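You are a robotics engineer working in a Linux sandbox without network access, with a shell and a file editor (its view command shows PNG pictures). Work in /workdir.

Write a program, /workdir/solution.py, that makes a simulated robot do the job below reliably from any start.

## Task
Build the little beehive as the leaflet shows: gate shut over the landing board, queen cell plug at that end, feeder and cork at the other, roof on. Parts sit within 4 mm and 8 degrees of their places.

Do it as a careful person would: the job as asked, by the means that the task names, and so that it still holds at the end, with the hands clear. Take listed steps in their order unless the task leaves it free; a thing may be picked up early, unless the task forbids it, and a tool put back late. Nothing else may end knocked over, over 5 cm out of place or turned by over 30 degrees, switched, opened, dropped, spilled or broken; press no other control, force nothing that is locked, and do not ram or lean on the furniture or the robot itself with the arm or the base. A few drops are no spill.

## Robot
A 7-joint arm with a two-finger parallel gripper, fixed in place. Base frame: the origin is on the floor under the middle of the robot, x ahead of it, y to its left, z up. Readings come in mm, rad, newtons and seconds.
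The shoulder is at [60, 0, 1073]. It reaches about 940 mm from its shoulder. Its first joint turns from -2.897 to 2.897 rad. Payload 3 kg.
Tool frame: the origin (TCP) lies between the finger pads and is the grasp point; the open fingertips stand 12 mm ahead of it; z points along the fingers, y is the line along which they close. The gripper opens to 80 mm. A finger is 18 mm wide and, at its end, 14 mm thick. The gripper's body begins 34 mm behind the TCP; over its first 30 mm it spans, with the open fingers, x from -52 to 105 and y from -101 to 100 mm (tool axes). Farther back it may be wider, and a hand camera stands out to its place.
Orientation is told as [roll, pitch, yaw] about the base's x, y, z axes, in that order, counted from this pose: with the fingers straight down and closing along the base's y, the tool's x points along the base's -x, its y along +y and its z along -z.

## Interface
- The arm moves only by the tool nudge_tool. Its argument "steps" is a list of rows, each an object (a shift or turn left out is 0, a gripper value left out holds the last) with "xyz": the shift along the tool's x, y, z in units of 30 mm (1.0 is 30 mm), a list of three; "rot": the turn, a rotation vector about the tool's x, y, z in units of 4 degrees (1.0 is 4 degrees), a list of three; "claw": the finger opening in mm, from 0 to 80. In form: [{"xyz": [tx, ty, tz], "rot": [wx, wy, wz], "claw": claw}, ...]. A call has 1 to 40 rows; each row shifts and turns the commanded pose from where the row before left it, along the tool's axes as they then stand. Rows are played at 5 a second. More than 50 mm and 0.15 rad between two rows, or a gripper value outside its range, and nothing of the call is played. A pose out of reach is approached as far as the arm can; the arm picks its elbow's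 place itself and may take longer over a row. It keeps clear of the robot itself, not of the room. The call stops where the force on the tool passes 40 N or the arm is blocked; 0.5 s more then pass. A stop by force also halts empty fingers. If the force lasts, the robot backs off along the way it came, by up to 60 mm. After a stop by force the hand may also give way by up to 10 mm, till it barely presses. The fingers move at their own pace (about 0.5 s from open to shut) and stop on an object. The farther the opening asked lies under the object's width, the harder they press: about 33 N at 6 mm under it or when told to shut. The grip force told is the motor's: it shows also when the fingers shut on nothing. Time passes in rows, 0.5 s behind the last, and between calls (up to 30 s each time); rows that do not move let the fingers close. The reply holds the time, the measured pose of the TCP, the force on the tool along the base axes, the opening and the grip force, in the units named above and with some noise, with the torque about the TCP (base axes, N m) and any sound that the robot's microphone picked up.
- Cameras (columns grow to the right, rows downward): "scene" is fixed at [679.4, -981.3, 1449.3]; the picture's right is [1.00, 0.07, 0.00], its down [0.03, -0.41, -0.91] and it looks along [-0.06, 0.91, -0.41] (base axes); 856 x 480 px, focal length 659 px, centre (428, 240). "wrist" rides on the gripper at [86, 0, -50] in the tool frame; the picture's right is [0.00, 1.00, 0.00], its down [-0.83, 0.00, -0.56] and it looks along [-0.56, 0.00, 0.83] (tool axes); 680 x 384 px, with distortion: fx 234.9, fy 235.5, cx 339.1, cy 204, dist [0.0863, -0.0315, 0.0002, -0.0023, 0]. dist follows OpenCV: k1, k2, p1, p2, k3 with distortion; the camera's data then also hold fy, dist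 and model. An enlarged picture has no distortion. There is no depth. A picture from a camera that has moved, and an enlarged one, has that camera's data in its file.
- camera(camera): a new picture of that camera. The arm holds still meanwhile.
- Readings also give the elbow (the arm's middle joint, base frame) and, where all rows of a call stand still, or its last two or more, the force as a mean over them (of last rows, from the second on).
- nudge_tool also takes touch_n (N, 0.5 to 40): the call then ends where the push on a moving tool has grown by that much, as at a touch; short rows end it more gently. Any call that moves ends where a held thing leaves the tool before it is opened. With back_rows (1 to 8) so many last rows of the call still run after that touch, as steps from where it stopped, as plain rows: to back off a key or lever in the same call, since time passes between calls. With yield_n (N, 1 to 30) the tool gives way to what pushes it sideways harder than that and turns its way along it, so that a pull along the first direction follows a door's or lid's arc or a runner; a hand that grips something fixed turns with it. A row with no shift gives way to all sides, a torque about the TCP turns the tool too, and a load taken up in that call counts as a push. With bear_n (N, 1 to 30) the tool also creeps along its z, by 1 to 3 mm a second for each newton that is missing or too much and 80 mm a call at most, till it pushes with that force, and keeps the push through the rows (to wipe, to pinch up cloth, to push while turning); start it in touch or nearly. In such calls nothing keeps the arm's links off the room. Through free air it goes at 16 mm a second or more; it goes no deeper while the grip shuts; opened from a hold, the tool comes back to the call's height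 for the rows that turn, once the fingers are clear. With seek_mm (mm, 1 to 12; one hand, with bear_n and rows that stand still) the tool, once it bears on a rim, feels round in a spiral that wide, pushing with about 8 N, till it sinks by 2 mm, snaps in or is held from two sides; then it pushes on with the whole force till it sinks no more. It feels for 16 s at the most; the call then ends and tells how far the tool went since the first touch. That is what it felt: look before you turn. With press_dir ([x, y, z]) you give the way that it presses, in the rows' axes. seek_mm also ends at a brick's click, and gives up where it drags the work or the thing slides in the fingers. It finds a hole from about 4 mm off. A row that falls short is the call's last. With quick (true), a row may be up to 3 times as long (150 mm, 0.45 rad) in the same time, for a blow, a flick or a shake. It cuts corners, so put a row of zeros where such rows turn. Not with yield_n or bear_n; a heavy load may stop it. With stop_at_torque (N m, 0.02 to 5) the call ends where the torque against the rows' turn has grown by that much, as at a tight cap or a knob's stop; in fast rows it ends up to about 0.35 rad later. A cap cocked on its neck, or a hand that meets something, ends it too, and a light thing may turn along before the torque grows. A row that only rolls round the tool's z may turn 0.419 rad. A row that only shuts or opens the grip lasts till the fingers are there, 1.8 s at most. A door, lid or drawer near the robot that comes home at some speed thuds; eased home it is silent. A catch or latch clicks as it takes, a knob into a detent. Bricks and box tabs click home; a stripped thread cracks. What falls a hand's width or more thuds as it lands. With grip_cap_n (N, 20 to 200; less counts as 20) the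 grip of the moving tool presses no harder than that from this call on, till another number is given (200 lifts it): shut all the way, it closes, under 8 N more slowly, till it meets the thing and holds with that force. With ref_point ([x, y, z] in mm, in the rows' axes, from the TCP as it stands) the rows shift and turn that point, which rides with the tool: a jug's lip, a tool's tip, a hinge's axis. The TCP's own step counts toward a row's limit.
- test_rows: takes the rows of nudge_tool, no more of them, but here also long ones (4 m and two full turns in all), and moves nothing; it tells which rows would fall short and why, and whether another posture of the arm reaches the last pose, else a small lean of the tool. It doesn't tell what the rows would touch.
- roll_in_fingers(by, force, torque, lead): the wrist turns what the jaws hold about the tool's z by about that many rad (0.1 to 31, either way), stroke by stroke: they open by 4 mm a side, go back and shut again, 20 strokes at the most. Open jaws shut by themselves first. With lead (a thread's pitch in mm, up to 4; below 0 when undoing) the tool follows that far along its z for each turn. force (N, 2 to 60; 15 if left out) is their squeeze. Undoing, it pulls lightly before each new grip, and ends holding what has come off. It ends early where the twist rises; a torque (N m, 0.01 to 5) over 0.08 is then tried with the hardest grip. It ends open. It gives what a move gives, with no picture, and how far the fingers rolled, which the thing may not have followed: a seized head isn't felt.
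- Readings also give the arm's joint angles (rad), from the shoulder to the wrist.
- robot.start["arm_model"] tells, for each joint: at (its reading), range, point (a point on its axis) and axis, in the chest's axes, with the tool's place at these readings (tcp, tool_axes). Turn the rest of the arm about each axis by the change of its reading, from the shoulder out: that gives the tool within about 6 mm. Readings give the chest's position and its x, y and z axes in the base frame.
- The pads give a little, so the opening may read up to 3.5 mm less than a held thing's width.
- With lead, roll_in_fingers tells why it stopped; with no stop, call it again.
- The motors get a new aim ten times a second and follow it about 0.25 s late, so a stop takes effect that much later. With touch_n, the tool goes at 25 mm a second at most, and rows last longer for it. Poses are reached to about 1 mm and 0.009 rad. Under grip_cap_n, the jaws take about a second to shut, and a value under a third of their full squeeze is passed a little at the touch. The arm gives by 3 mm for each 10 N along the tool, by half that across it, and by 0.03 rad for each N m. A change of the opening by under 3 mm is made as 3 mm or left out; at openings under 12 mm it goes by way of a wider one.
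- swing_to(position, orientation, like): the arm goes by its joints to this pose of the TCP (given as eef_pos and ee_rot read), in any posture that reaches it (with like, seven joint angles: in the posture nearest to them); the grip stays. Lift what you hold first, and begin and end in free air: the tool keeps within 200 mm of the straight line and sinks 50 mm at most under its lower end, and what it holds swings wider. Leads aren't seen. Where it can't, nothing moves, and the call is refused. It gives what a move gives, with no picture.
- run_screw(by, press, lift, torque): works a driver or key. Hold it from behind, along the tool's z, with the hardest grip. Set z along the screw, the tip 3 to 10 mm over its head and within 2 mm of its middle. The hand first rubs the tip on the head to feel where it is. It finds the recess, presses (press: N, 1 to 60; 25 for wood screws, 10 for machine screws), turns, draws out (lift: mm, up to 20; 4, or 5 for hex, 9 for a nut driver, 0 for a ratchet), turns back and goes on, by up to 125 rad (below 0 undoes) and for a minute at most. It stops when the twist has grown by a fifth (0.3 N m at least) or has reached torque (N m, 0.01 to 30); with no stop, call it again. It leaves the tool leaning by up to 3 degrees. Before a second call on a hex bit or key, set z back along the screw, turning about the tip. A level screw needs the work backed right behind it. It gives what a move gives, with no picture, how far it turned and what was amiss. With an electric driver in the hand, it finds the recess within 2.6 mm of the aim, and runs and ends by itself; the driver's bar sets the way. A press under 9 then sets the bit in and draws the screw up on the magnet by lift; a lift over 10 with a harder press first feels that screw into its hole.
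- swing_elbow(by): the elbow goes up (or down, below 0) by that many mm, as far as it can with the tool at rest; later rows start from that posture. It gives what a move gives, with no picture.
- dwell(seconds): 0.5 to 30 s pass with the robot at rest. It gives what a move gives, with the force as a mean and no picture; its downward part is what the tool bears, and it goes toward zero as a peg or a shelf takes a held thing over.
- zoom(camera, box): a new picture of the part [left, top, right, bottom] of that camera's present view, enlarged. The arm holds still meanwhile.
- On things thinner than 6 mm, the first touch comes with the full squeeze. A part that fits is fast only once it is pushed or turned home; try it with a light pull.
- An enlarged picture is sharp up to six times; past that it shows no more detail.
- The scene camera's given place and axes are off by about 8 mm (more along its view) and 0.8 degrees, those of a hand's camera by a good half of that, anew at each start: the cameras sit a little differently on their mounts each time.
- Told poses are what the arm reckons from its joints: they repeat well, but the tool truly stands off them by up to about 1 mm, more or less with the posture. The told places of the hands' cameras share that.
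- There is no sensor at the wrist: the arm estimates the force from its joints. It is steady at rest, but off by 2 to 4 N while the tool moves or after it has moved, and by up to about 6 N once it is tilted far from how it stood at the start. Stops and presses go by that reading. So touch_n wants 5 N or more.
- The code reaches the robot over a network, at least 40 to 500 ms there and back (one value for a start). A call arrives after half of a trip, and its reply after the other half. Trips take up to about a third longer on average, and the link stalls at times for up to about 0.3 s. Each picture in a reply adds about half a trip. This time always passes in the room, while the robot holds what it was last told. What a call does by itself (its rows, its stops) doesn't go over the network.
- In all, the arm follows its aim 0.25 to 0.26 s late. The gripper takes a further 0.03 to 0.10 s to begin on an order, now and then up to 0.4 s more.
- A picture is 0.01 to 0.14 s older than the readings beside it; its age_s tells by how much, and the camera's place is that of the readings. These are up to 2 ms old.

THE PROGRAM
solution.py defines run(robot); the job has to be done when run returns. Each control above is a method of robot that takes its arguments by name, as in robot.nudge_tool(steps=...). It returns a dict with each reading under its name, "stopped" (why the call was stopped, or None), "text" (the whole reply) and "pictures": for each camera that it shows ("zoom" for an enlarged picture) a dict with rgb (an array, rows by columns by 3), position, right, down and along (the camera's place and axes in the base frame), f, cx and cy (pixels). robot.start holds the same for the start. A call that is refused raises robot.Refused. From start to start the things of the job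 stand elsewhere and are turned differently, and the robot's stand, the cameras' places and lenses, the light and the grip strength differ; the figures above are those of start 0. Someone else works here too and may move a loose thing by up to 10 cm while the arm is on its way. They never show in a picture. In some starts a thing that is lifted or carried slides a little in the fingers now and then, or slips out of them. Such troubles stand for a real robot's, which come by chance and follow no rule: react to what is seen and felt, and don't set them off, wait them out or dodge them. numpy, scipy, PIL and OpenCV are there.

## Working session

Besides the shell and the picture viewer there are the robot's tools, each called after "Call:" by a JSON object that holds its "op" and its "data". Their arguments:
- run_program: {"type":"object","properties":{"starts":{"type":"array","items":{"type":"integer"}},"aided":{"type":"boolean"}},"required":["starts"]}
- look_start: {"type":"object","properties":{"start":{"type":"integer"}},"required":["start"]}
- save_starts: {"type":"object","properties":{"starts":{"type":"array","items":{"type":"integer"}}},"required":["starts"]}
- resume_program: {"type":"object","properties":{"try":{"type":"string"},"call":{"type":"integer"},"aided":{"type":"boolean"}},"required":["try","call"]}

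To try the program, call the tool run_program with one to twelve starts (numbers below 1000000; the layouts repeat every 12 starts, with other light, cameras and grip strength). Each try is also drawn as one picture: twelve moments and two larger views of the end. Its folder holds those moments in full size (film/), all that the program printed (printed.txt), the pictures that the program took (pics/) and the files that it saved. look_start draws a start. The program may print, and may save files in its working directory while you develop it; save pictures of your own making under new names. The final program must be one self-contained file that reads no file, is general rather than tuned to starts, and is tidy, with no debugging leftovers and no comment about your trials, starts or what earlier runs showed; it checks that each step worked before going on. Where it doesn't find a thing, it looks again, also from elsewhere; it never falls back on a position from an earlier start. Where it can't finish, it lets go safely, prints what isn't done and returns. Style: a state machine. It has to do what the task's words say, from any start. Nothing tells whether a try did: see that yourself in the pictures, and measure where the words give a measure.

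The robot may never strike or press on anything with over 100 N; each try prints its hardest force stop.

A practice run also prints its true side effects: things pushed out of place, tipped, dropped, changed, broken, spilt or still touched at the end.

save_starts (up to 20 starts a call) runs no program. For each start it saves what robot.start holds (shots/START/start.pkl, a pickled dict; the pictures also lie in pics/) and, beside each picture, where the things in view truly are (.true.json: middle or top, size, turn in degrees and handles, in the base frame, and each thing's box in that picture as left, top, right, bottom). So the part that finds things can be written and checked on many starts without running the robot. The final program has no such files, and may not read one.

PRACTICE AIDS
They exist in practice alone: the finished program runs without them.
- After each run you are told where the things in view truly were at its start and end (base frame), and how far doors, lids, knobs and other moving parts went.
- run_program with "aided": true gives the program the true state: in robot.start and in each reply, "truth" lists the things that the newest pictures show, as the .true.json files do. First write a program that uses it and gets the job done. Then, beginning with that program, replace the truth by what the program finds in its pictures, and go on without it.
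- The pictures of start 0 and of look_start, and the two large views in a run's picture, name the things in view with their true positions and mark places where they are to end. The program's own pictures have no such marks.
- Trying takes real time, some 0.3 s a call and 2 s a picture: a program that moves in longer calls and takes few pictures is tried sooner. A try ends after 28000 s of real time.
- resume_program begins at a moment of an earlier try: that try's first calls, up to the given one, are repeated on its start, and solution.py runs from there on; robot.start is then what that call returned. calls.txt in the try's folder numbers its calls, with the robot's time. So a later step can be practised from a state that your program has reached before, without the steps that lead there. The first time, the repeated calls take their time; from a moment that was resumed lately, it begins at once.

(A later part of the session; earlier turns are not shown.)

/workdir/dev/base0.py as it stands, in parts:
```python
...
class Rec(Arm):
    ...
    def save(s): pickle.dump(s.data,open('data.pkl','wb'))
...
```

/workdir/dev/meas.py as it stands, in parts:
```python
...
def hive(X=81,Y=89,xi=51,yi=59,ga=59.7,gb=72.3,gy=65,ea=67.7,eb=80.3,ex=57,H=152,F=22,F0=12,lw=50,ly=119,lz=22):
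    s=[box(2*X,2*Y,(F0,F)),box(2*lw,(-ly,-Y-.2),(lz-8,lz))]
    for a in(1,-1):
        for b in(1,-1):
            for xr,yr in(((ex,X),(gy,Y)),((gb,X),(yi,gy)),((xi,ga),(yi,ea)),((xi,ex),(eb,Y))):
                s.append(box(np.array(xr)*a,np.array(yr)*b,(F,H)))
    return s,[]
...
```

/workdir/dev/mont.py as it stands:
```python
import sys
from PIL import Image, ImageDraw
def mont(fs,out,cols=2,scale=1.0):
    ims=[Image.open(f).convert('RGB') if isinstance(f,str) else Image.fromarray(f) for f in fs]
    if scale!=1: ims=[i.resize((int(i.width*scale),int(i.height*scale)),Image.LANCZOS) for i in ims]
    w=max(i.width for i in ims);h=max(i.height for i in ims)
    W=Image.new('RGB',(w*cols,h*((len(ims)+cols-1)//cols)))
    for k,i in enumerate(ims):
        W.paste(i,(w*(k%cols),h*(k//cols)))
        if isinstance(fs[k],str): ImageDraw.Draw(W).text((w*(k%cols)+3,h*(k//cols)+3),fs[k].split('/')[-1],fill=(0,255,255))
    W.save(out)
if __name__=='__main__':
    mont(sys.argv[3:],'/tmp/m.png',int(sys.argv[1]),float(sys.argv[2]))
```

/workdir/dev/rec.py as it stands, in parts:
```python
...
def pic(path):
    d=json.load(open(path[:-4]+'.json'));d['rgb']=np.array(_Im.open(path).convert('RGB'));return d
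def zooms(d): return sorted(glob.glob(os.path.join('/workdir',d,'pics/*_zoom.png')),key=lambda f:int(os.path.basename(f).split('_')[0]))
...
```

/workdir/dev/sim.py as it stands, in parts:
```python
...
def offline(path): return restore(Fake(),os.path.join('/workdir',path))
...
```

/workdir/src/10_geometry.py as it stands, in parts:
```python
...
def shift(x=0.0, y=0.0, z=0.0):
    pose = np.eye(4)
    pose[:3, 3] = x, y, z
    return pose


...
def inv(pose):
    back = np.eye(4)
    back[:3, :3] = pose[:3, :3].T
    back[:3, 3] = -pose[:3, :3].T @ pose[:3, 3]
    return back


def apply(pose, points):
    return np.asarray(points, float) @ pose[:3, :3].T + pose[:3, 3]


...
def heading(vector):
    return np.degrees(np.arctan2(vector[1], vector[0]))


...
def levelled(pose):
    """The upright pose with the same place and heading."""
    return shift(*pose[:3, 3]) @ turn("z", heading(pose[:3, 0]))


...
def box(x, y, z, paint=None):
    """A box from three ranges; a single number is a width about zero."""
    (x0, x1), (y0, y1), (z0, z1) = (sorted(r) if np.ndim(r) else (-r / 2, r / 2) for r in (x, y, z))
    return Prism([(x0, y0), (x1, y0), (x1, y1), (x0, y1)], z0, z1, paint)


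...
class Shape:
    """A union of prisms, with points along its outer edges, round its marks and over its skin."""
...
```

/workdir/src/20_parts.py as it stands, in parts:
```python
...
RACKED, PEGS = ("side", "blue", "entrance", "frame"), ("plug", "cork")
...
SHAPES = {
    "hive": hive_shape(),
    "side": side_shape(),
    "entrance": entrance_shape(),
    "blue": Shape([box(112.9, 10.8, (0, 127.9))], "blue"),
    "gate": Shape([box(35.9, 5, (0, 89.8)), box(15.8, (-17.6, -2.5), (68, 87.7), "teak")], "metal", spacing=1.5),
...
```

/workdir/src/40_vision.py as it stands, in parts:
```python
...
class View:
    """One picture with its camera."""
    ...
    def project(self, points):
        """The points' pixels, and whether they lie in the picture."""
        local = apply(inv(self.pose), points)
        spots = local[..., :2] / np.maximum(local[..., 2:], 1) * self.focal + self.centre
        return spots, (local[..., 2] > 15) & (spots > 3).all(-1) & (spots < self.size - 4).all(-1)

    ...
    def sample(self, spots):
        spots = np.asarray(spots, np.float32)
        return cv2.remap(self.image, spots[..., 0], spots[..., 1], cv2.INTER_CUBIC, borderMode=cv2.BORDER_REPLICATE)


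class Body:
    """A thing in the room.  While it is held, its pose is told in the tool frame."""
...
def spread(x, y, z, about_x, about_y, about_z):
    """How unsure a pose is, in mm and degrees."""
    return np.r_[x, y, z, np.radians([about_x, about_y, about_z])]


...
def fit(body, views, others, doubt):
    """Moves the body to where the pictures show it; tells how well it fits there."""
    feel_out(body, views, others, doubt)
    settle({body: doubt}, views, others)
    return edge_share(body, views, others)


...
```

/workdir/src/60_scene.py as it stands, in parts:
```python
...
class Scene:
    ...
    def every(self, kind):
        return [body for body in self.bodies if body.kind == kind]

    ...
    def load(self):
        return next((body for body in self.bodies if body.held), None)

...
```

View /tmp/m.png

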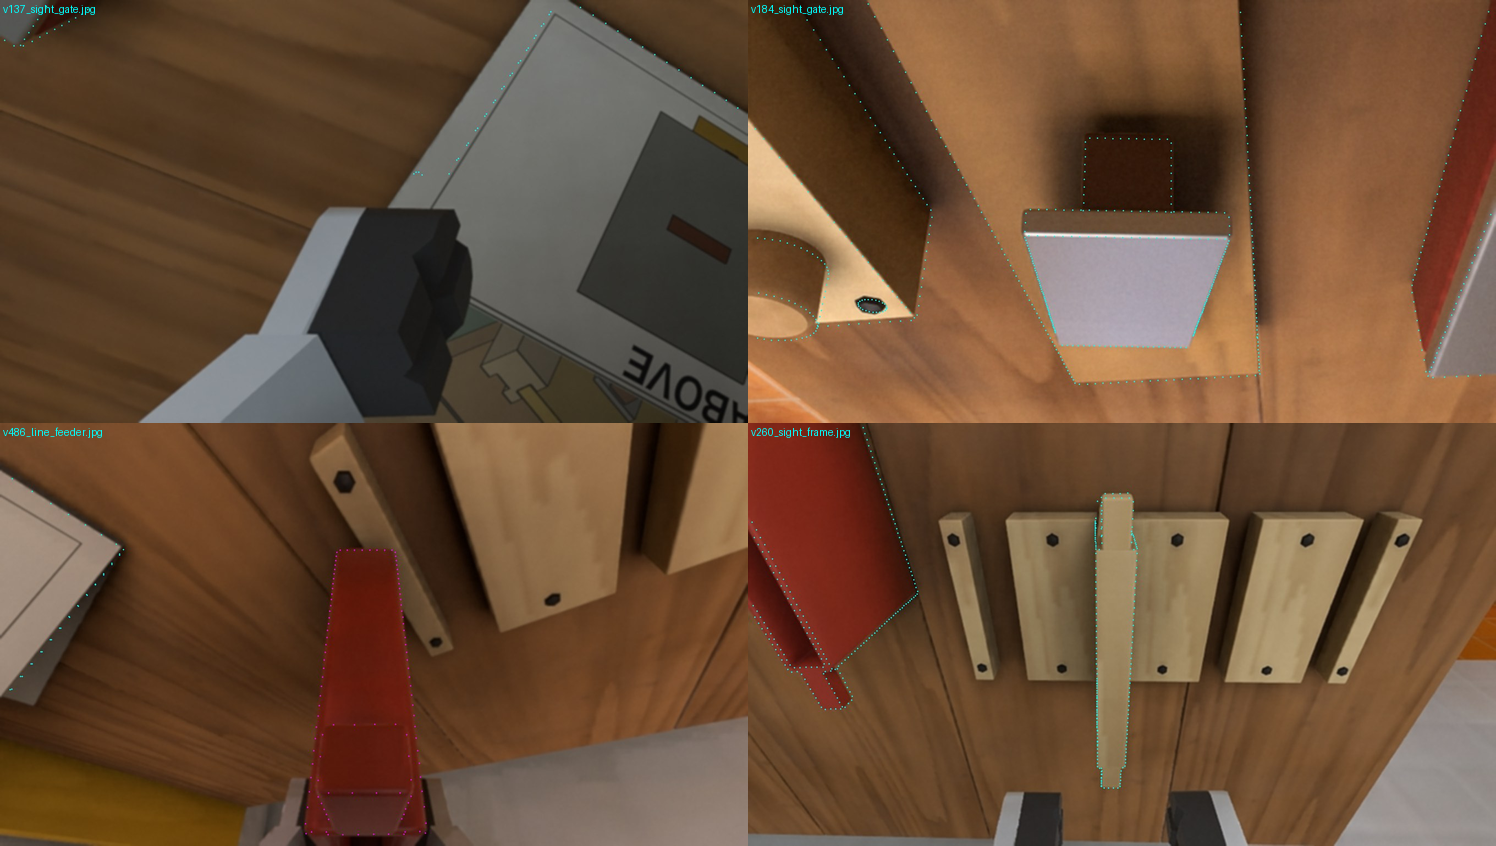

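View /workdir/runs/020_start59/film.png

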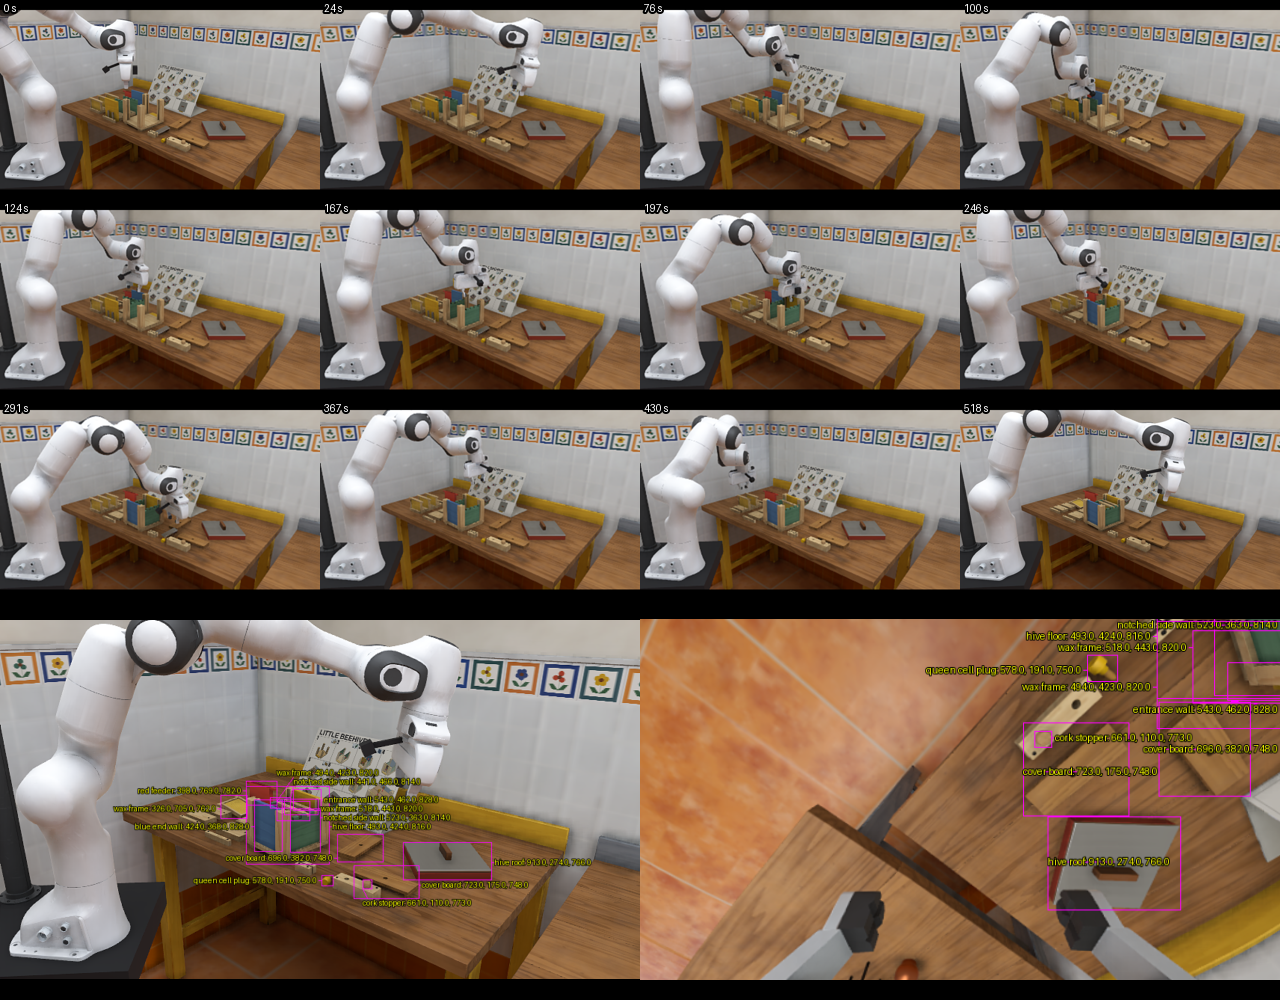

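```bash
cd /workdir; for d in runs/01[2-9]_* runs/020*; do [ -f $d/log.txt ] && echo $d gaps=$(grep -c "  gap" $d/log.txt) left=$(grep -c "stop:.*left the tool" $d/log.txt) slid=$(grep -c SLID $d/log.txt) slipped=$(grep -c "slipped" $d/log.txt); done; grep -h -B1 -A1 SLID runs/0*/log.txt | grep line | cut -c1-190 | head -30
```

```text
runs/012_start35 gaps=0 left=0 slid=0 slipped=0
runs/013_start35 gaps=0 left=0 slid=0 slipped=0
runs/014_start27 gaps=0 left=0 slid=0 slipped=0
runs/015_start27 gaps=1 left=0 slid=0 slipped=0
runs/016_start27 gaps=4 left=0 slid=0 slipped=0
runs/017_start27 gaps=2 left=0 slid=0 slipped=0
runs/018_start27 gaps=1 left=0 slid=0 slipped=0
runs/019_start36 gaps=4 left=0 slid=0 slipped=0
runs/019_start37 gaps=0 left=0 slid=0 slipped=0
runs/019_start38 gaps=4 left=0 slid=0 slipped=0
runs/019_start39 gaps=12 left=0 slid=1 slipped=0
runs/019_start40 gaps=6 left=0 slid=0 slipped=0
runs/019_start41 gaps=2 left=1 slid=1 slipped=0
runs/019_start42 gaps=4 left=0 slid=0 slipped=0
runs/019_start43 gaps=4 left=0 slid=0 slipped=0
runs/019_start44 gaps=0 left=0 slid=0 slipped=0
runs/019_start45 gaps=0 left=0 slid=0 slipped=0
runs/019_start46 gaps=5 left=0 slid=0 slipped=0
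runs/019_start47 gaps=4 left=0 slid=0 slipped=0
runs/020_start48 gaps=12 left=0 slid=0 slipped=0
runs/020_start49 gaps=6 left=0 slid=0 slipped=0
runs/020_start50 gaps=5 left=0 slid=0 slipped=0
runs/020_start51 gaps=7 left=0 slid=1 slipped=0
runs/020_start52 gaps=4 left=0 slid=0 slipped=0
runs/020_start53 gaps=0 left=0 slid=0 slipped=0
runs/020_start54 gaps=5 left=0 slid=0 slipped=0
runs/020_start55 gaps=5 left=0 slid=0 slipped=0
runs/020_start56 gaps=13 left=0 slid=2 slipped=0
runs/020_start57 gaps=9 left=0 slid=2 slipped=0
runs/020_start58 gaps=5 left=1 slid=0 slipped=1
runs/020_start59 gaps=9 left=1 slid=0 slipped=1
[304 573s]   line 110 miss 2.77 [ 0.95  2.5   0.63  1.87 -0.42 -0.27] merit 0.87 grip [-0.3  -0.75 -0.35 -1.73 -0.3  -0.01] anchor 0.74 [ 0.03 -0.1   0.  ]
[43 270s]   line 148 miss 0.98 [-0.77 -0.55 -5.31 -0.11 -0.32  0.38] merit 0.88 grip [-0.13 -0.18  5.8  -0.28  0.04 -0.08] anchor 0.86 [-0.51 -0.01  0.08]
[157 524s]   line 88.7 miss 14.98 [-3.85 14.75  7.06 10.23  0.22  0.63] merit 0.83 grip [  4.66   0.14  -2.15  -0.04 -10.31   0.02] anchor 0.27 [ 3.51  1.75 -0.39]
[225 683s]   line 126 miss 9.41 [-1.   -9.26  0.26 -2.77  0.21 -0.47] merit 0.82 grip [-0.12 -0.36 -1.63 -0.07 -2.68  0.44] anchor 0.87 [0.82 4.28 0.02]
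[227 686s]   line 126 miss 2.48 [-0.36  2.43 -0.36  2.67  0.02 -0.15] merit 0.66 grip [-1.35 -0.5  -0.37 -0.31  0.55  0.43] anchor 0.94 [ 0.09 -0.03 -0.03]
[231 693s]   line 126 miss 0.76 [-0.36 -0.74  1.72 -0.6   0.09  0.09] merit 0.79 grip [ 0.61 -0.78 -1.73 -0.16 -0.43  0.39] anchor 0.87 [ 0.26  0.06 -0.13]
[233 697s]   line 51 miss 12.13 [ -0.65 -12.06   0.41  -7.56  -0.15  -0.18] merit 0.87 grip [ 2.39 -0.64 -4.26  0.03 -7.86  0.35] anchor 0.85 [0.07 0.34 0.27]
[217 592s]   line 88.7 miss 0.71 [ 0.7  -0.19 -0.23 -0.84 -0.2   0.13] merit 0.86 grip [ 3.72 -0.51 -4.67 -0.7  -1.42  0.86] anchor 0.92 [0.27 0.03 0.05]
[219 596s]   line 13.700000000000003 miss 9.86 [-2.39 -9.66 -0.74 -6.44  0.47 -0.57] merit 0.91 grip [ 5.63 -0.35 -6.06 -0.6  -8.1   0.52] anchor 0.91 [0.88 0.74 0.62]
[464 982s]   line 25 miss 0.46 [-0.37  0.08 -0.15  0.34 -0.04  0.04] merit 0.73 grip [-0.21 -0.21 -2.41 -0.12  2.13 -0.05] anchor 0.00 [0. 0. 0.]
```

```bash
cd /workdir; W=220 ./lg 019_start41 | tail -n 14; echo; grep -B8 -A8 "left the tool" runs/020_start58/log.txt | cut -c1-200 | head -40; echo; W=220 ./lg 020_start56 | awk '/STATE grasp gate/{f=1} f' | head -22;  W=220 ./lg 020_start57 | awk '/STATE grasp gate/{f=1} f' | head -12
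```

```text
[43 270s]   line 148 miss 0.98 [-0.77 -0.55 -5.31 -0.11 -0.32  0.38] merit 0.88 grip [-0.13 -0.18  5.8  -0.28  0.04 -0.08] anchor 0.86 [-0.51 -0.01  0.08]
[45 271s]   line 132 miss 0.71 [-0.7  -0.4  -0.01 -0.18  0.38 -0.09] merit 0.89 grip [-0.1  -0.19  5.73 -0.26  0.06 -0.06] anchor 0.86 [ 0.39 -0.06 -0.08]
[47 273s]   line 132 miss 0.32 [-0.32  0.2  -0.36  0.21  0.08 -0.01] merit 0.87 grip [-0.12 -0.16  5.75 -0.28  0.03 -0.09] anchor 0.86 [-0.09 -0.44 -0.04]
[48 279s]   down (0, 0) height 0.2 [-0.8 -1.   3.1]
[51 282s] STATE check first side wall
[56 286s]   measure hive 0.83 [ 0.33  0.47 -0.09] [1.16 1.16 1.16] [ 0.23 -0.21  0.21] 0.3
[56 286s] CHECKPOINT 56 1 table 739.8
[57 287s]   route hold [  0.    0.   97.8   0.  180.    0. ] tool polar [  57.23  626.03  837.76    0.     -0.   -102.15] berth hive [ 48.2  564.2  861.06   0.     0.    -4.47]
[57 287s] STATE grasp second side wall
[60 291s]   sight side 1.24 [ 0.16  0.42 -0.35  0.37 -0.2  -0.01]
[63 293s]   gap 10.6
[64 294s]   stop: stopped in row 3: the held thing left the tool; the commanded pose is now the measured one [-1.7 -0.9  0.3]
[64 294s] SETBACK the arm did not arrive (stopped in row 3: the held thing left the tool; the commanded pose is now the measured one)
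[64 294s] STATE give_up second side wall

[108 434s] STATE choose entrance wall
[108 434s] CHECKPOINT 108 3 table 739.9
[108 434s] STATE locate blue wall
[108 434s] STATE plan blue wall
[109 435s]   route hold [  0.    0.  111.9   0.  180.    0. ] tool polar [ 47.59 735.1  850.47   0.    -0.    87.3 ] berth hive [ 30.98 723.88 875.16   0.    -0.   104.6 ]
[109 435s] STATE grasp blue wall
[112 439s]   sight blue 1.3 [-1.37  0.52  0.19 -0.31  0.17  0.27]
[115 444s]   gap 11.0
[116 445s]   stop: stopped in row 3: the held thing left the tool; the commanded pose is now the measured one [ 0.4 -1.   0.4]
[116 445s]   off [ 47.51 733.93 885.65  -0.    -0.01  87.65] [-0.8   1.37 -0.06 -0.05  0.18 -0.06] (np.float64(75.24631321328695), np.float64(121.35397405699354))
[116 445s] SETBACK the arm did not arrive (stopped in row 3: the held thing left the tool; the commanded pose is now the measured one)
[116 445s] STATE recover blue wall
[116 445s] SETBACK the blue wall slipped out of the fingers
[116 445s] STATE recover blue wall
[124 458s]   refound [558.57 539.5  803.67] [ 0.   -0.01  1.  ]
[124 458s] STATE locate blue wall
[124 458s] STATE plan blue wall
[125 459s]   route hold [  0.    0.  111.9   0.  180.    0. ] tool polar [ 47.23 734.37 851.62   0.    -0.    88.03] berth hive [ 30.98 723.88 875.16   0.    -0.   104.6 ]
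[125 459s] STATE grasp blue wall

[146 540s] STATE grasp gate
[149 544s]   sight gate 0.99 [ 0.26  0.18 -1.47 -0.36 -0.25  0.42]
[152 549s]   gap 35.4
[156 561s]   line 88.7 miss 4.32 [-0.27  4.24  1.23 -0.53 -0.09 -0.13] merit 0.80 grip [ 0.62 -0.54 -1.44  0.03  0.3  -0.13] anchor 0.41 [-0.14 -2.69 -0.05]
[158 565s]   line 88.7 miss 1.38 [-0.39  1.16 -1.96 -1.03 -0.1  -0.49] merit 0.82 grip [-1.23 -0.31 -0.33 -0.02  1.53  0.09] anchor 0.46 [ 0.36 -0.72  0.18]
[160 569s]   line 13.700000000000003 miss 1.34 [ 0.72  1.34  1.39  0.63 -0.07 -0.  ] merit 0.76 grip [-0.6  -0.34 -0.69  0.01  0.58  0.07] anchor 0.24 [-0.67 -1.4  -0.04]
[162 572s]   line 13.700000000000003 miss 0.77 [ 0.51  0.69 -0.02  0.14 -0.03 -0.27] merit 0.75 grip [-0.91 -0.32 -0.5   0.    1.08  0.03] anchor 0.28 [0.21 0.21 0.3 ]
[164 576s]   line 13.700000000000003 miss 1.18 [-0.26 -1.09 -0.25 -0.55  0.11  0.29] merit 0.79 grip [-1.07 -0.31 -0.44  0.07  1.37  0.22] anchor 0.26 [-0.13 -0.16 -0.17]
[166 579s]   line 13.700000000000003 miss 1.40 [-1.37  0.37  0.06  0.03  0.21  0.67] merit 0.75 grip [-0.99 -0.32 -0.46 -0.1   1.18 -0.18] anchor 0.25 [ 0.15  0.05 -0.22]
[168 582s]   line 13.700000000000003 miss 0.43 [ 0.01 -0.37 -0.4  -0.17  0.17  0.19] merit 0.81 grip [-1.14 -0.34 -0.39 -0.17  1.39 -0.1 ] anchor 0.28 [-0.28 -0.16 -0.13]
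[169 585s]   down (0, 0) height 8.9 [ 0.5 -0.8  1.2]
[172 590s]   line 13.700000000000003 miss 0.81 [ 0.26  0.73 -0.52  0.37 -0.06 -0.25] merit 0.84 grip [-0.94 -0.35 -0.5  -0.21  1.07 -0.11] anchor 0.28 [ 0.43 -0.11  0.03]
[174 593s]   line 13.700000000000003 miss 0.91 [ 0.9  -0.28  0.58  0.29 -0.3  -0.2 ] merit 0.81 grip [-0.93 -0.33 -0.5  -0.01  1.14  0.02] anchor 0.25 [-0.4   0.84  0.01]
[176 596s]   line 13.700000000000003 miss 0.88 [-0.87  0.58  1.63  0.31  0.47  0.2 ] merit 0.76 grip [ 0.06 -0.61 -1.17 -0.39  0.72 -0.26] anchor 0.30 [ 0.1  -0.46  0.02]
[178 599s]   line 13.700000000000003 miss 0.89 [-0.31 -0.79 -0.78 -0.65 -0.24 -0.33] merit 0.78 grip [-1.1  -0.33 -0.43 -0.09  1.48  0.02] anchor 0.31 [0.16 0.02 0.2 ]
[180 603s]   line 13.700000000000003 miss 0.36 [ 0.07  0.32 -0.28  0.13 -0.33 -0.11] merit 0.78 grip [-0.75 -0.32 -0.61  0.01  0.69  0.04] anchor 0.32 [-0.2   0.03 -0.16]
[181 605s]   down (0, 0) height 9.7 [-0.5 -2.7  1.5]
[184 609s]   line 13.700000000000003 miss 1.39 [-1.38  0.41 -0.92 -0.37  0.23  0.12] merit 0.79 grip [-1.21 -0.32 -0.35 -0.14  1.42 -0.2 ] anchor 0.29 [-0.21  0.45  0.17]
[186 613s]   line 13.700000000000003 miss 0.51 [-0.29  0.46  0.45 -0.14  0.23  0.13] merit 0.79 grip [-1.06 -0.34 -0.43 -0.16  1.2  -0.17] anchor 0.28 [ 0.17 -0.18 -0.05]
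[188 616s]   line 13.700000000000003 miss 0.35 [-0.19  0.29  0.46 -0.22  0.19  0.16] merit 0.81 grip [-1.06 -0.33 -0.42 -0.14  1.28 -0.13] anchor 0.27 [ 0.04 -0.03 -0.04]
[189 620s]   down (0.7, 0) height 6.7 [-0.7 -1.9  0.1]
[192 624s]   line 13.700000000000003 miss 1.15 [ 0.29  1.06  0.02  0.46 -0.3   0.27] merit 0.78 grip [-0.97 -0.32 -0.46 -0.07  1.12 -0.16] anchor 0.26 [-0.62 -0.44 -0.07]
[151 486s] STATE grasp gate
[154 490s]   sight gate 1.26 [ 0.34 -4.14  0.56 -2.8  -0.31 -1.97]
[154 490s] STATE drag gate
[154 495s]   drag [-26.32 528.92 763.65   0.    -0.     0.28] [-62.35 -30.94   0.  ]
[157 502s]   sight gate 1.22 [-0.5   5.06  0.27  3.14  0.25  0.49]
[165 512s]   sight gate 1.05 [ 1.06  0.93 -8.71 -0.62 -0.31  1.56]
[165 512s]   dragged [-60.27 -31.16  -1.09] [-0.62 -0.31  1.56]
[165 512s] STATE drag gate
[165 514s]   drag [-32.78 492.21 765.61   0.    -0.     0.28] [-32.44   2.35   0.  ]
[168 518s]   sight gate 1.21 [ 0.66  1.24  0.35  0.54 -0.12 -1.42]
[176 528s]   sight gate 1.06 [-0.08 -0.64 -3.14  0.15  0.79  1.59]
[176 528s]   dragged [-29.75   0.06  -1.35] [0.15 0.79 1.59]
```

```bash
cd /workdir; python3 dev/mont.py 2 0.55 runs/020_start51/v167* runs/020_start51/v176_check0* runs/020_start56/v168* runs/020_start56/v156*; W=220 ./lg 020_start56 | awk '/STATE grasp gate/{f=1} f' | sed -n '23,44p' | cut -c1-150; python3 -c "
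import json;print([t['name'] for t in json.load(open('/workdir/shots/0/pics/000_scene.true.json'))])" 2>&1 | tail -1 | cut -c1-600
```

```text
[194 628s]   line 13.700000000000003 miss 0.81 [ 0.24  0.67 -0.1   0.28 -0.21 -0.44] merit 0.82 grip [-0.91 -0.32 -0.48  0.01  0.92  0.06] anchor 0.28
[196 631s]   line 13.700000000000003 miss 0.53 [ 0.18  0.4  -0.15  0.13 -0.14 -0.39] merit 0.81 grip [-0.94 -0.31 -0.48  0.03  1.08 -0.05] anchor 0.26
[198 634s]   line 13.700000000000003 miss 1.25 [ 0.09 -1.23 -0.41 -0.57  0.2   0.07] merit 0.80 grip [-1.17 -0.33 -0.37 -0.09  1.37  0.02] anchor 0.29
[200 637s]   line 13.700000000000003 miss 3.32 [ 0.89  3.25  0.45  2.09 -0.39  0.23] merit 0.80 grip [-1.   -0.29 -0.34  0.14 -0.89  0.18] anchor 0.25
[201 642s]   down (-0.7, 0) height -0.4 [-0.1 -1.5 -0.7]
[204 646s] STATE check gate
[209 654s]   measure hive 0.67 [-0.18  0.31 -0.01] [0.34 0.71 0.71] [0.25 4.7  0.86] 0.4
[214 663s]   sight gate 0.76 [ 1.12 -0.16  0.43  0.03 -0.67 -0.32]
[215 665s]   route hold [   0.    -19.5    79.   -100.84 -100.84  -41.77] tool polar [ 39.43 698.04 842.23  -0.79  -0.08  96.45] berth entrance [ 39.7
[215 665s] STATE grasp gate
[218 669s]   sight gate 0.84 [-0.19  0.32 -1.01  0.19 -0.08  0.09]
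[221 674s]   gap 15.4
[225 683s]   line 126 miss 9.41 [-1.   -9.26  0.26 -2.77  0.21 -0.47] merit 0.82 grip [-0.12 -0.36 -1.63 -0.07 -2.68  0.44] anchor 0.87 [0.82 4.28 0.0
[227 686s]   SLID
[227 686s]   line 126 miss 2.48 [-0.36  2.43 -0.36  2.67  0.02 -0.15] merit 0.66 grip [-1.35 -0.5  -0.37 -0.31  0.55  0.43] anchor 0.94 [ 0.09 -0.03 -
[229 689s]   line 126 miss 2.11 [-0.02  2.08 -0.95  1.74  0.25 -0.09] merit 0.77 grip [-1.28 -0.38 -0.26 -0.15  1.21  0.47] anchor 0.93 [-0.26  0.02  
[231 693s]   line 126 miss 0.76 [-0.36 -0.74  1.72 -0.6   0.09  0.09] merit 0.79 grip [ 0.61 -0.78 -1.73 -0.16 -0.43  0.39] anchor 0.87 [ 0.26  0.06 -
[233 697s]   SLID
[233 697s]   line 51 miss 12.13 [ -0.65 -12.06   0.41  -7.56  -0.15  -0.18] merit 0.87 grip [ 2.39 -0.64 -4.26  0.03 -7.86  0.35] anchor 0.85 [0.07 0.
[235 701s]   line 51 miss 3.50 [ 0.16 -3.43 -1.76 -1.6   0.09 -0.2 ] merit 0.66 grip [ 1.27 -0.75 -3.25 -0.04 -7.89  0.37] anchor 0.92 [-0.33  0.12  0
[237 706s]   line 51 miss 3.80 [-0.43 -3.67 -0.4  -2.03  0.35 -0.39] merit 0.63 grip [ 1.88 -0.73 -3.79  0.12 -9.12  0.87] anchor 0.92 [ 0.16  0.19 -0
[239 711s]   line 51 miss 1.57 [ 0.07 -1.56 -0.57 -0.48 -0.28  0.05] merit 0.65 grip [ 1.27 -0.72 -3.33 -0.11 -8.75  0.39] anchor 0.87 [0.25 0.81 0.17
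TypeError: string indices must be integers, not 'str'
```

View /tmp/m.png

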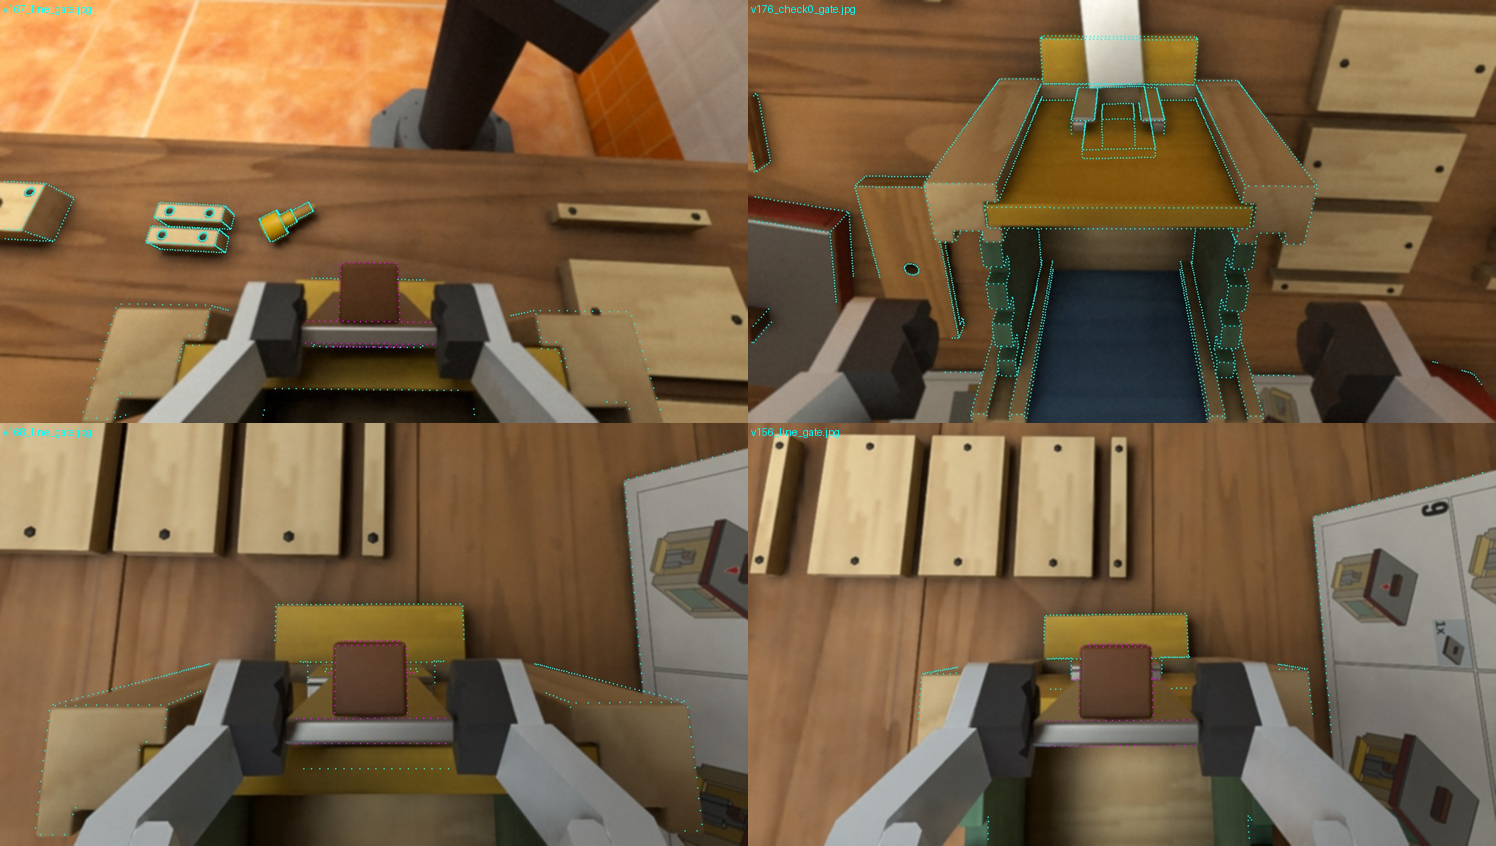

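```bash
cd /workdir
python3 - <<'E'
exec(open('/workdir/dev/sim.py').read())
for k in range(12):
    b=offline('dev/L/ck%d.pkl'%(1000+k));sc=b.scene;H=inv(b.hive.pose)
    fr=sc.every('frame');F=inv(levelled(fr[0].pose))
    out=[]
    for x in sc.bodies:
        if x.kind in RACKED+('feeder',):
            p=F@x.pose;out.append('%s(%.0f,%.0f,%.0f)'%(x.kind[:2],p[0,3],p[1,3],(heading(p[:3,0])+90)%180-90))
    print(k,*out)
E
cat dev/rec.py; cat dev/rect.py
```

```text
0 si(-175,-4,0) si(-175,-76,-0) bl(-176,-145,-0) en(-175,81,-0) fr(0,0,0) fr(-0,-66,-0) fr(-0,65,-0) fe(-217,-236,17)
1 si(-175,-74,0) si(-175,-4,0) bl(-175,-145,-0) en(-175,82,-0) fr(0,0,0) fr(-1,66,0) fr(-0,-64,0) fe(-6,-237,-88)
2 si(-176,-3,0) si(-176,-74,-0) bl(-177,-141,-0) en(-175,82,-0) fr(0,0,0) fr(-1,-65,-0) fr(0,65,-0) fe(18,-270,40)
3 si(-175,-5,0) si(-175,-76,-0) bl(-175,-146,0) en(-175,80,-0) fr(0,0,0) fr(-0,-66,0) fr(-0,65,-0) fe(-50,-272,-19)
4 si(-175,-4,0) si(-175,-75,-0) bl(-175,-145,0) en(-175,81,-0) fr(0,0,-0) fr(-0,-65,-0) fr(-1,65,0) fe(23,-208,-16)
5 si(-175,61,0) si(-175,-10,0) bl(-175,-80,-0) en(-175,146,-0) fr(0,0,0) fr(-0,66,0) fr(-1,130,0) fe(-15,-143,55)
6 si(-175,60,0) si(-174,-10,0) bl(-174,-81,0) en(-175,146,0) fr(0,0,-0) fr(-0,66,-0) fr(-0,130,0) fe(-2,-133,47)
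7 si(-175,-10,-0) si(-175,61,-0) bl(-175,-79,-0) en(-175,146,-0) fr(0,0,0) fr(-0,65,0) fr(0,131,-0) fe(38,-152,-64)
8 si(-175,-75,-0) si(-175,-4,0) bl(-175,-145,-0) en(-175,81,-0) fr(0,0,0) fr(0,-65,-0) fr(0,65,-0) fe(8,-186,-11)
9 si(-174,-4,-0) si(-175,-74,-0) bl(-175,-146,-0) en(-175,82,-0) fr(0,0,0) fr(-0,-65,-0) fr(0,66,-0) fe(57,-299,56)
10 si(-175,61,-0) si(-175,-8,0) bl(-175,-80,0) en(-175,147,-0) fr(0,0,0) fr(-0,66,-0) fr(-0,131,-0) fe(-46,-191,82)
11 si(-175,-140,-0) si(-175,-69,-0) bl(-174,-210,-0) en(-176,16,0) fr(0,0,0) fr(0,-65,-0) fr(0,-131,-0) fe(-52,-260,2)
# dev: replay a run's survey from its recorded pictures:  python3 dev/rec.py runs/019_start44 ...
exec(open('/workdir/dev/sim.py').read())
import json
KIND={'hive floor':'hive','notched side wall':'side','blue end wall':'blue','entrance wall':'entrance','wax frame':'frame','red feeder':'feeder','entrance gate':'gate','cover board':'cover','queen cell plug':'plug','cork stopper':'cork','hive roof':'roof'}
def pic(path):
    d=json.load(open(path[:-4]+'.json'));d['rgb']=np.array(_Im.open(path).convert('RGB'));return d
def zooms(d): return sorted(glob.glob(os.path.join('/workdir',d,'pics/*_zoom.png')),key=lambda f:int(os.path.basename(f).split('_')[0]))
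def first_ck(d):
    c=sorted(glob.glob(os.path.join('/workdir',d,'ck*.pkl')),key=lambda f:int(f.split('ck')[-1][:-4]));return c[0] if c else None
def replay(d):
    b=offline(first_ck(d) or first_ck('runs/019_start44'));sc=b.scene;sc.bodies=[];sc.outposts=[];sc.camera.error=np.eye(4);sc.table=740.
    p=pic(os.path.join('/workdir',d,'pics/000_scene.png'));eye,along=np.array(p['position']),np.array(p['along'])
    sc.bearing=heading(eye+along*(860-eye[2])/along[2]-sc.arm.shoulder)
    Z=iter(zooms(d));nxt=lambda:View(pic(next(Z)),sc.camera,80)
    sc.arm.fingers=lambda *a,**k:None
    sc.sweep=lambda stations=NEAR_RING+FAR_RING,turned=0:[nxt() for _ in stations]
    sc.views_of=lambda body,rolls,*a,**k:[nxt() for _ in rolls]
    sc.touch_table=lambda:740.;sc.look_closer=lambda:None
    return b
def compare(b,d):
    k=int(d.split('start')[1])%12
    T=json.load(open(glob.glob(f'/workdir/shots/{k}/pics/*scene.true.json')[0]))['things'];bad=[]
    for t in T:
        if t['name'] not in KIND: continue
        c=[x for x in b.scene.every(KIND[t['name']])]
        if not c: bad.append((t['name'],'missing'));continue
        x=min(c,key=lambda x:np.linalg.norm(x.middle-t['centre']));e=x.middle-t['centre']
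        if x.kind=='hive': e[2]-=5
        tilt=angle_between(x.pose[:3,2],UP);yaw=(heading(x.pose[:3,0])-t['yaw']+90)%180-90
        if x.kind in('gate','entrance','hive'): yaw=(heading(x.pose[:3,0])-t['yaw']+180)%360-180
        if np.linalg.norm(e)>4.5 or abs(tilt-t['tilt'])>4 or (abs(yaw)>4 and x.kind not in('cork','plug')): bad.append((x.kind,e.round(),round(tilt),t['tilt'],round(yaw)))
    h=inv(shift(*b.hive.middle[:2])@turn('z',heading(b.hive.middle-b.arm.shoulder)))
    print(d[-11:],'table %.1f'%b.scene.table,'stand',[x.middle.round() for x in b.scene.every('stand')],'leaf',[(x.middle.round(),round(heading(x.pose[:3,0]))) for x in b.scene.every('leaflet')],bad,flush=True)
if __name__=='__main__':
    import resource
    for d in sys.argv[1:]:
        b=replay(d);t0=time.time();log=lambda *a:None
        b.scene.survey();compare(b,d);_BASE[0]=1000+int(d.split('start')[1])%12;checkpoint(b);os.system('mkdir -p /workdir/dev/L; mv /tmp/ck%d.pkl /workdir/dev/L/'%_BASE[0]);print('   %.0fs %dMB'%(time.time()-t0,resource.getrusage(0).ru_maxrss/1024))
import numpy as np, pickle, cv2, sys
sys.path.insert(0,'/workdir/dev')
from ba import cam
from base0 import Rz,Ry,Rx
from mont import mont
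def rect(pic,x,o,u,v,ur,vr,s=4,grid=10):
    c,R=cam(pic,x)
    U,V=np.meshgrid(np.arange(ur[0],ur[1],1/s),np.arange(vr[1],vr[0],-1/s))
    P=(np.array(o)+U[...,None]*u+V[...,None]*v-c)@R
    im=cv2.remap(pic['rgb'],(P[...,0]/P[...,2]*pic['f']+pic['cx']-.5).astype('f4'),(P[...,1]/P[...,2]*pic['f']+pic['cy']-.5).astype('f4'),cv2.INTER_CUBIC)
    g=im.copy()
    for a in np.arange(np.ceil(ur[0]/grid)*grid,ur[1],grid):
        k=int(round((a-ur[0])*s));cv2.line(g,(k,0),(k,im.shape[0]),(0,255,255),1)
    for a in np.arange(np.ceil(vr[0]/grid)*grid,vr[1],grid):
        k=int(round((vr[1]-a)*s));cv2.line(g,(0,k),(im.shape[1],k),(0,255,255),1)
    im=cv2.addWeighted(im,.7,g,.3,0)
    for a in np.arange(np.ceil(ur[0]/grid)*grid,ur[1],grid):
        k=int(round((a-ur[0])*s));cv2.putText(im,'%d'%a,(k+1,10),0,.33,(255,255,255))
    for a in np.arange(np.ceil(vr[0]/grid)*grid,vr[1],grid):
        k=int(round((vr[1]-a)*s));cv2.putText(im,'%d'%a,(0,k-2),0,.33,(255,255,255))
    return im
def load(run):
    return pickle.load(open(run+'/data.pkl','rb')),np.load(run+'/x.npy')
```

```bash
cd /workdir; cat > /tmp/r1.py <<'E'
exec(open('/workdir/dev/rec.py').read().split("if __name__")[0])
d='runs/020_start59';b=offline(d+'/ck256.pkl');sc=b.scene
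F=levelled([r for r in sc.every('rack')][-1].pose)
rs=sc.every('rack');print([ (inv(F)@r.pose)[:2,3].round() for r in rs])
Z=zooms(d);ims=[]
for z in Z[-12:-9]:
    v=View(pic(z),sc.camera,80)
    s=2.2;U,V=np.meshgrid(np.arange(-240,80,1/s),np.arange(260,-260,-1/s))
    P=apply(F,np.stack([U,V,np.full(U.shape,20.)],-1).reshape(-1,3)).reshape(*U.shape,3)
    sp,ok=v.project(P);im=np.clip(v.sample(sp)*ok[...,None],0,255).astype('u1')
    for a in range(-240,80,20):
        k=int((a+240)*s);im[:,k]=(im[:,k]*.6+np.array([0,100,100])).astype('u1');cv2.putText(im,str(a),(k+1,10),0,.33,(255,255,255))
    for a in range(-240,260,20):
        k=int((260-a)*s);im[k]=(im[k]*.6+np.array([0,100,100])).astype('u1');cv2.putText(im,str(a),(0,k-2),0,.33,(255,255,255))
    ims.append(im)
_Im.fromarray(np.hstack(ims[:2])).save('/tmp/m.png')
E
python3 /tmp/r1.py
```

```text
[array([-176.,  -68.]), array([-176., -138.]), array([-176., -209.]), array([-177.,   17.]), array([  -1., -130.]), array([ -1., -64.]), array([0., 0.])]
```

View /tmp/m.png

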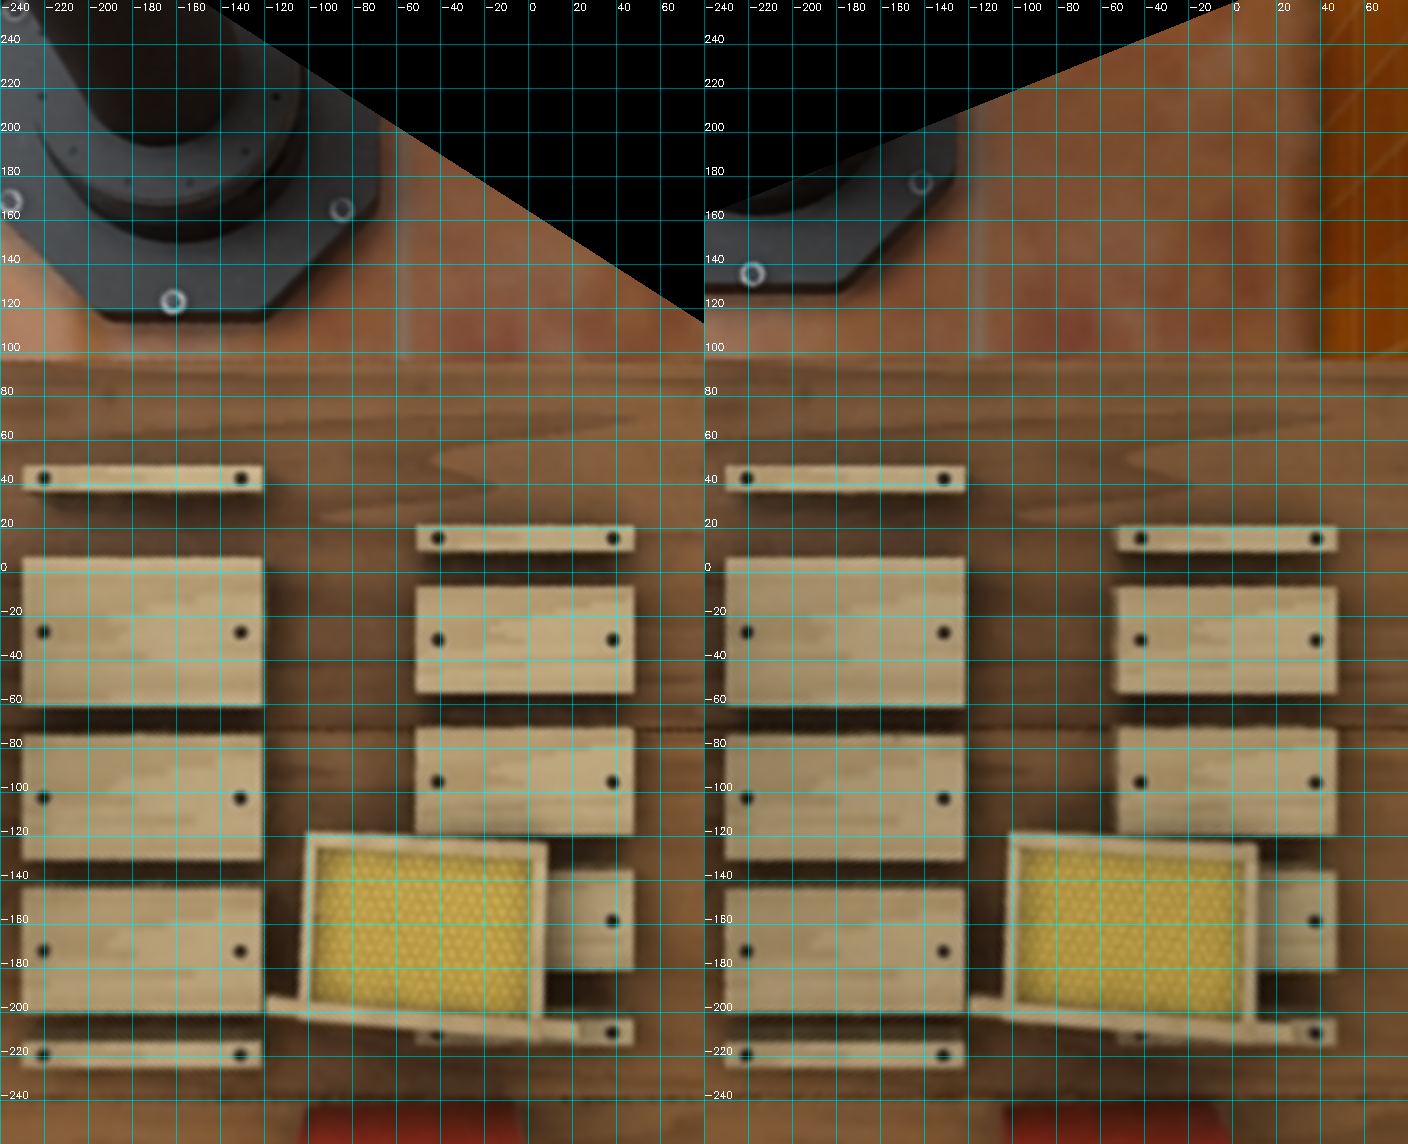

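```bash
cd /workdir; cat > /tmp/r2.py <<'E'
exec(open('/workdir/dev/rec.py').read().split("if __name__")[0])
d='runs/020_start59';b=offline(d+'/ck256.pkl');sc=b.scene
F=levelled([r for r in sc.every('rack')][-1].pose);F[2,3]=sc.table
Z=zooms(d);V=[View(pic(z),sc.camera,80) for z in Z[-12:]]
P=[(-176,110,43,12),(-176,110,-27,68),(-176,110,-103,57.4),(-176,110,-173,57.4),(-176,110,-221,12),(-2,100,15,12),(-2,100,-32,49.4),(-2,100,-97,49.4)]
for x,w,y,t in P:
    best=[]
    for dw in(-2,-1,0):
      for dt in(-.6,0,.6):
        SHAPES['p']=Shape([box(w+dw,t+dt,(0,18))],'pine');B=Body('p',F@shift(x,y))
        m=fit(B,V[:3],[],spread(2,2,2,.05,.05,.5));best.append((round(m,2),w+dw,t+dt,(inv(F)@B.pose)[:3,3]))
    print(*max(best,key=lambda r:r[0]))
E
python3 /tmp/r2.py
```

```text
0.82 109 11.4 [-176.05   43.06    0.76]
0.94 109 67.4 [-176.06  -27.17    2.49]
0.91 109 56.8 [-176.27 -102.78    1.34]
0.85 109 56.8 [-176.45 -172.68    1.1 ]
0.89 108 12 [-176.64 -219.88    1.44]
0.85 99 11.4 [-1.24 15.85  0.46]
0.92 99 48.8 [ -1.56 -30.69   1.1 ]
0.86 99 48.8 [ -1.61 -95.69   0.73]
```

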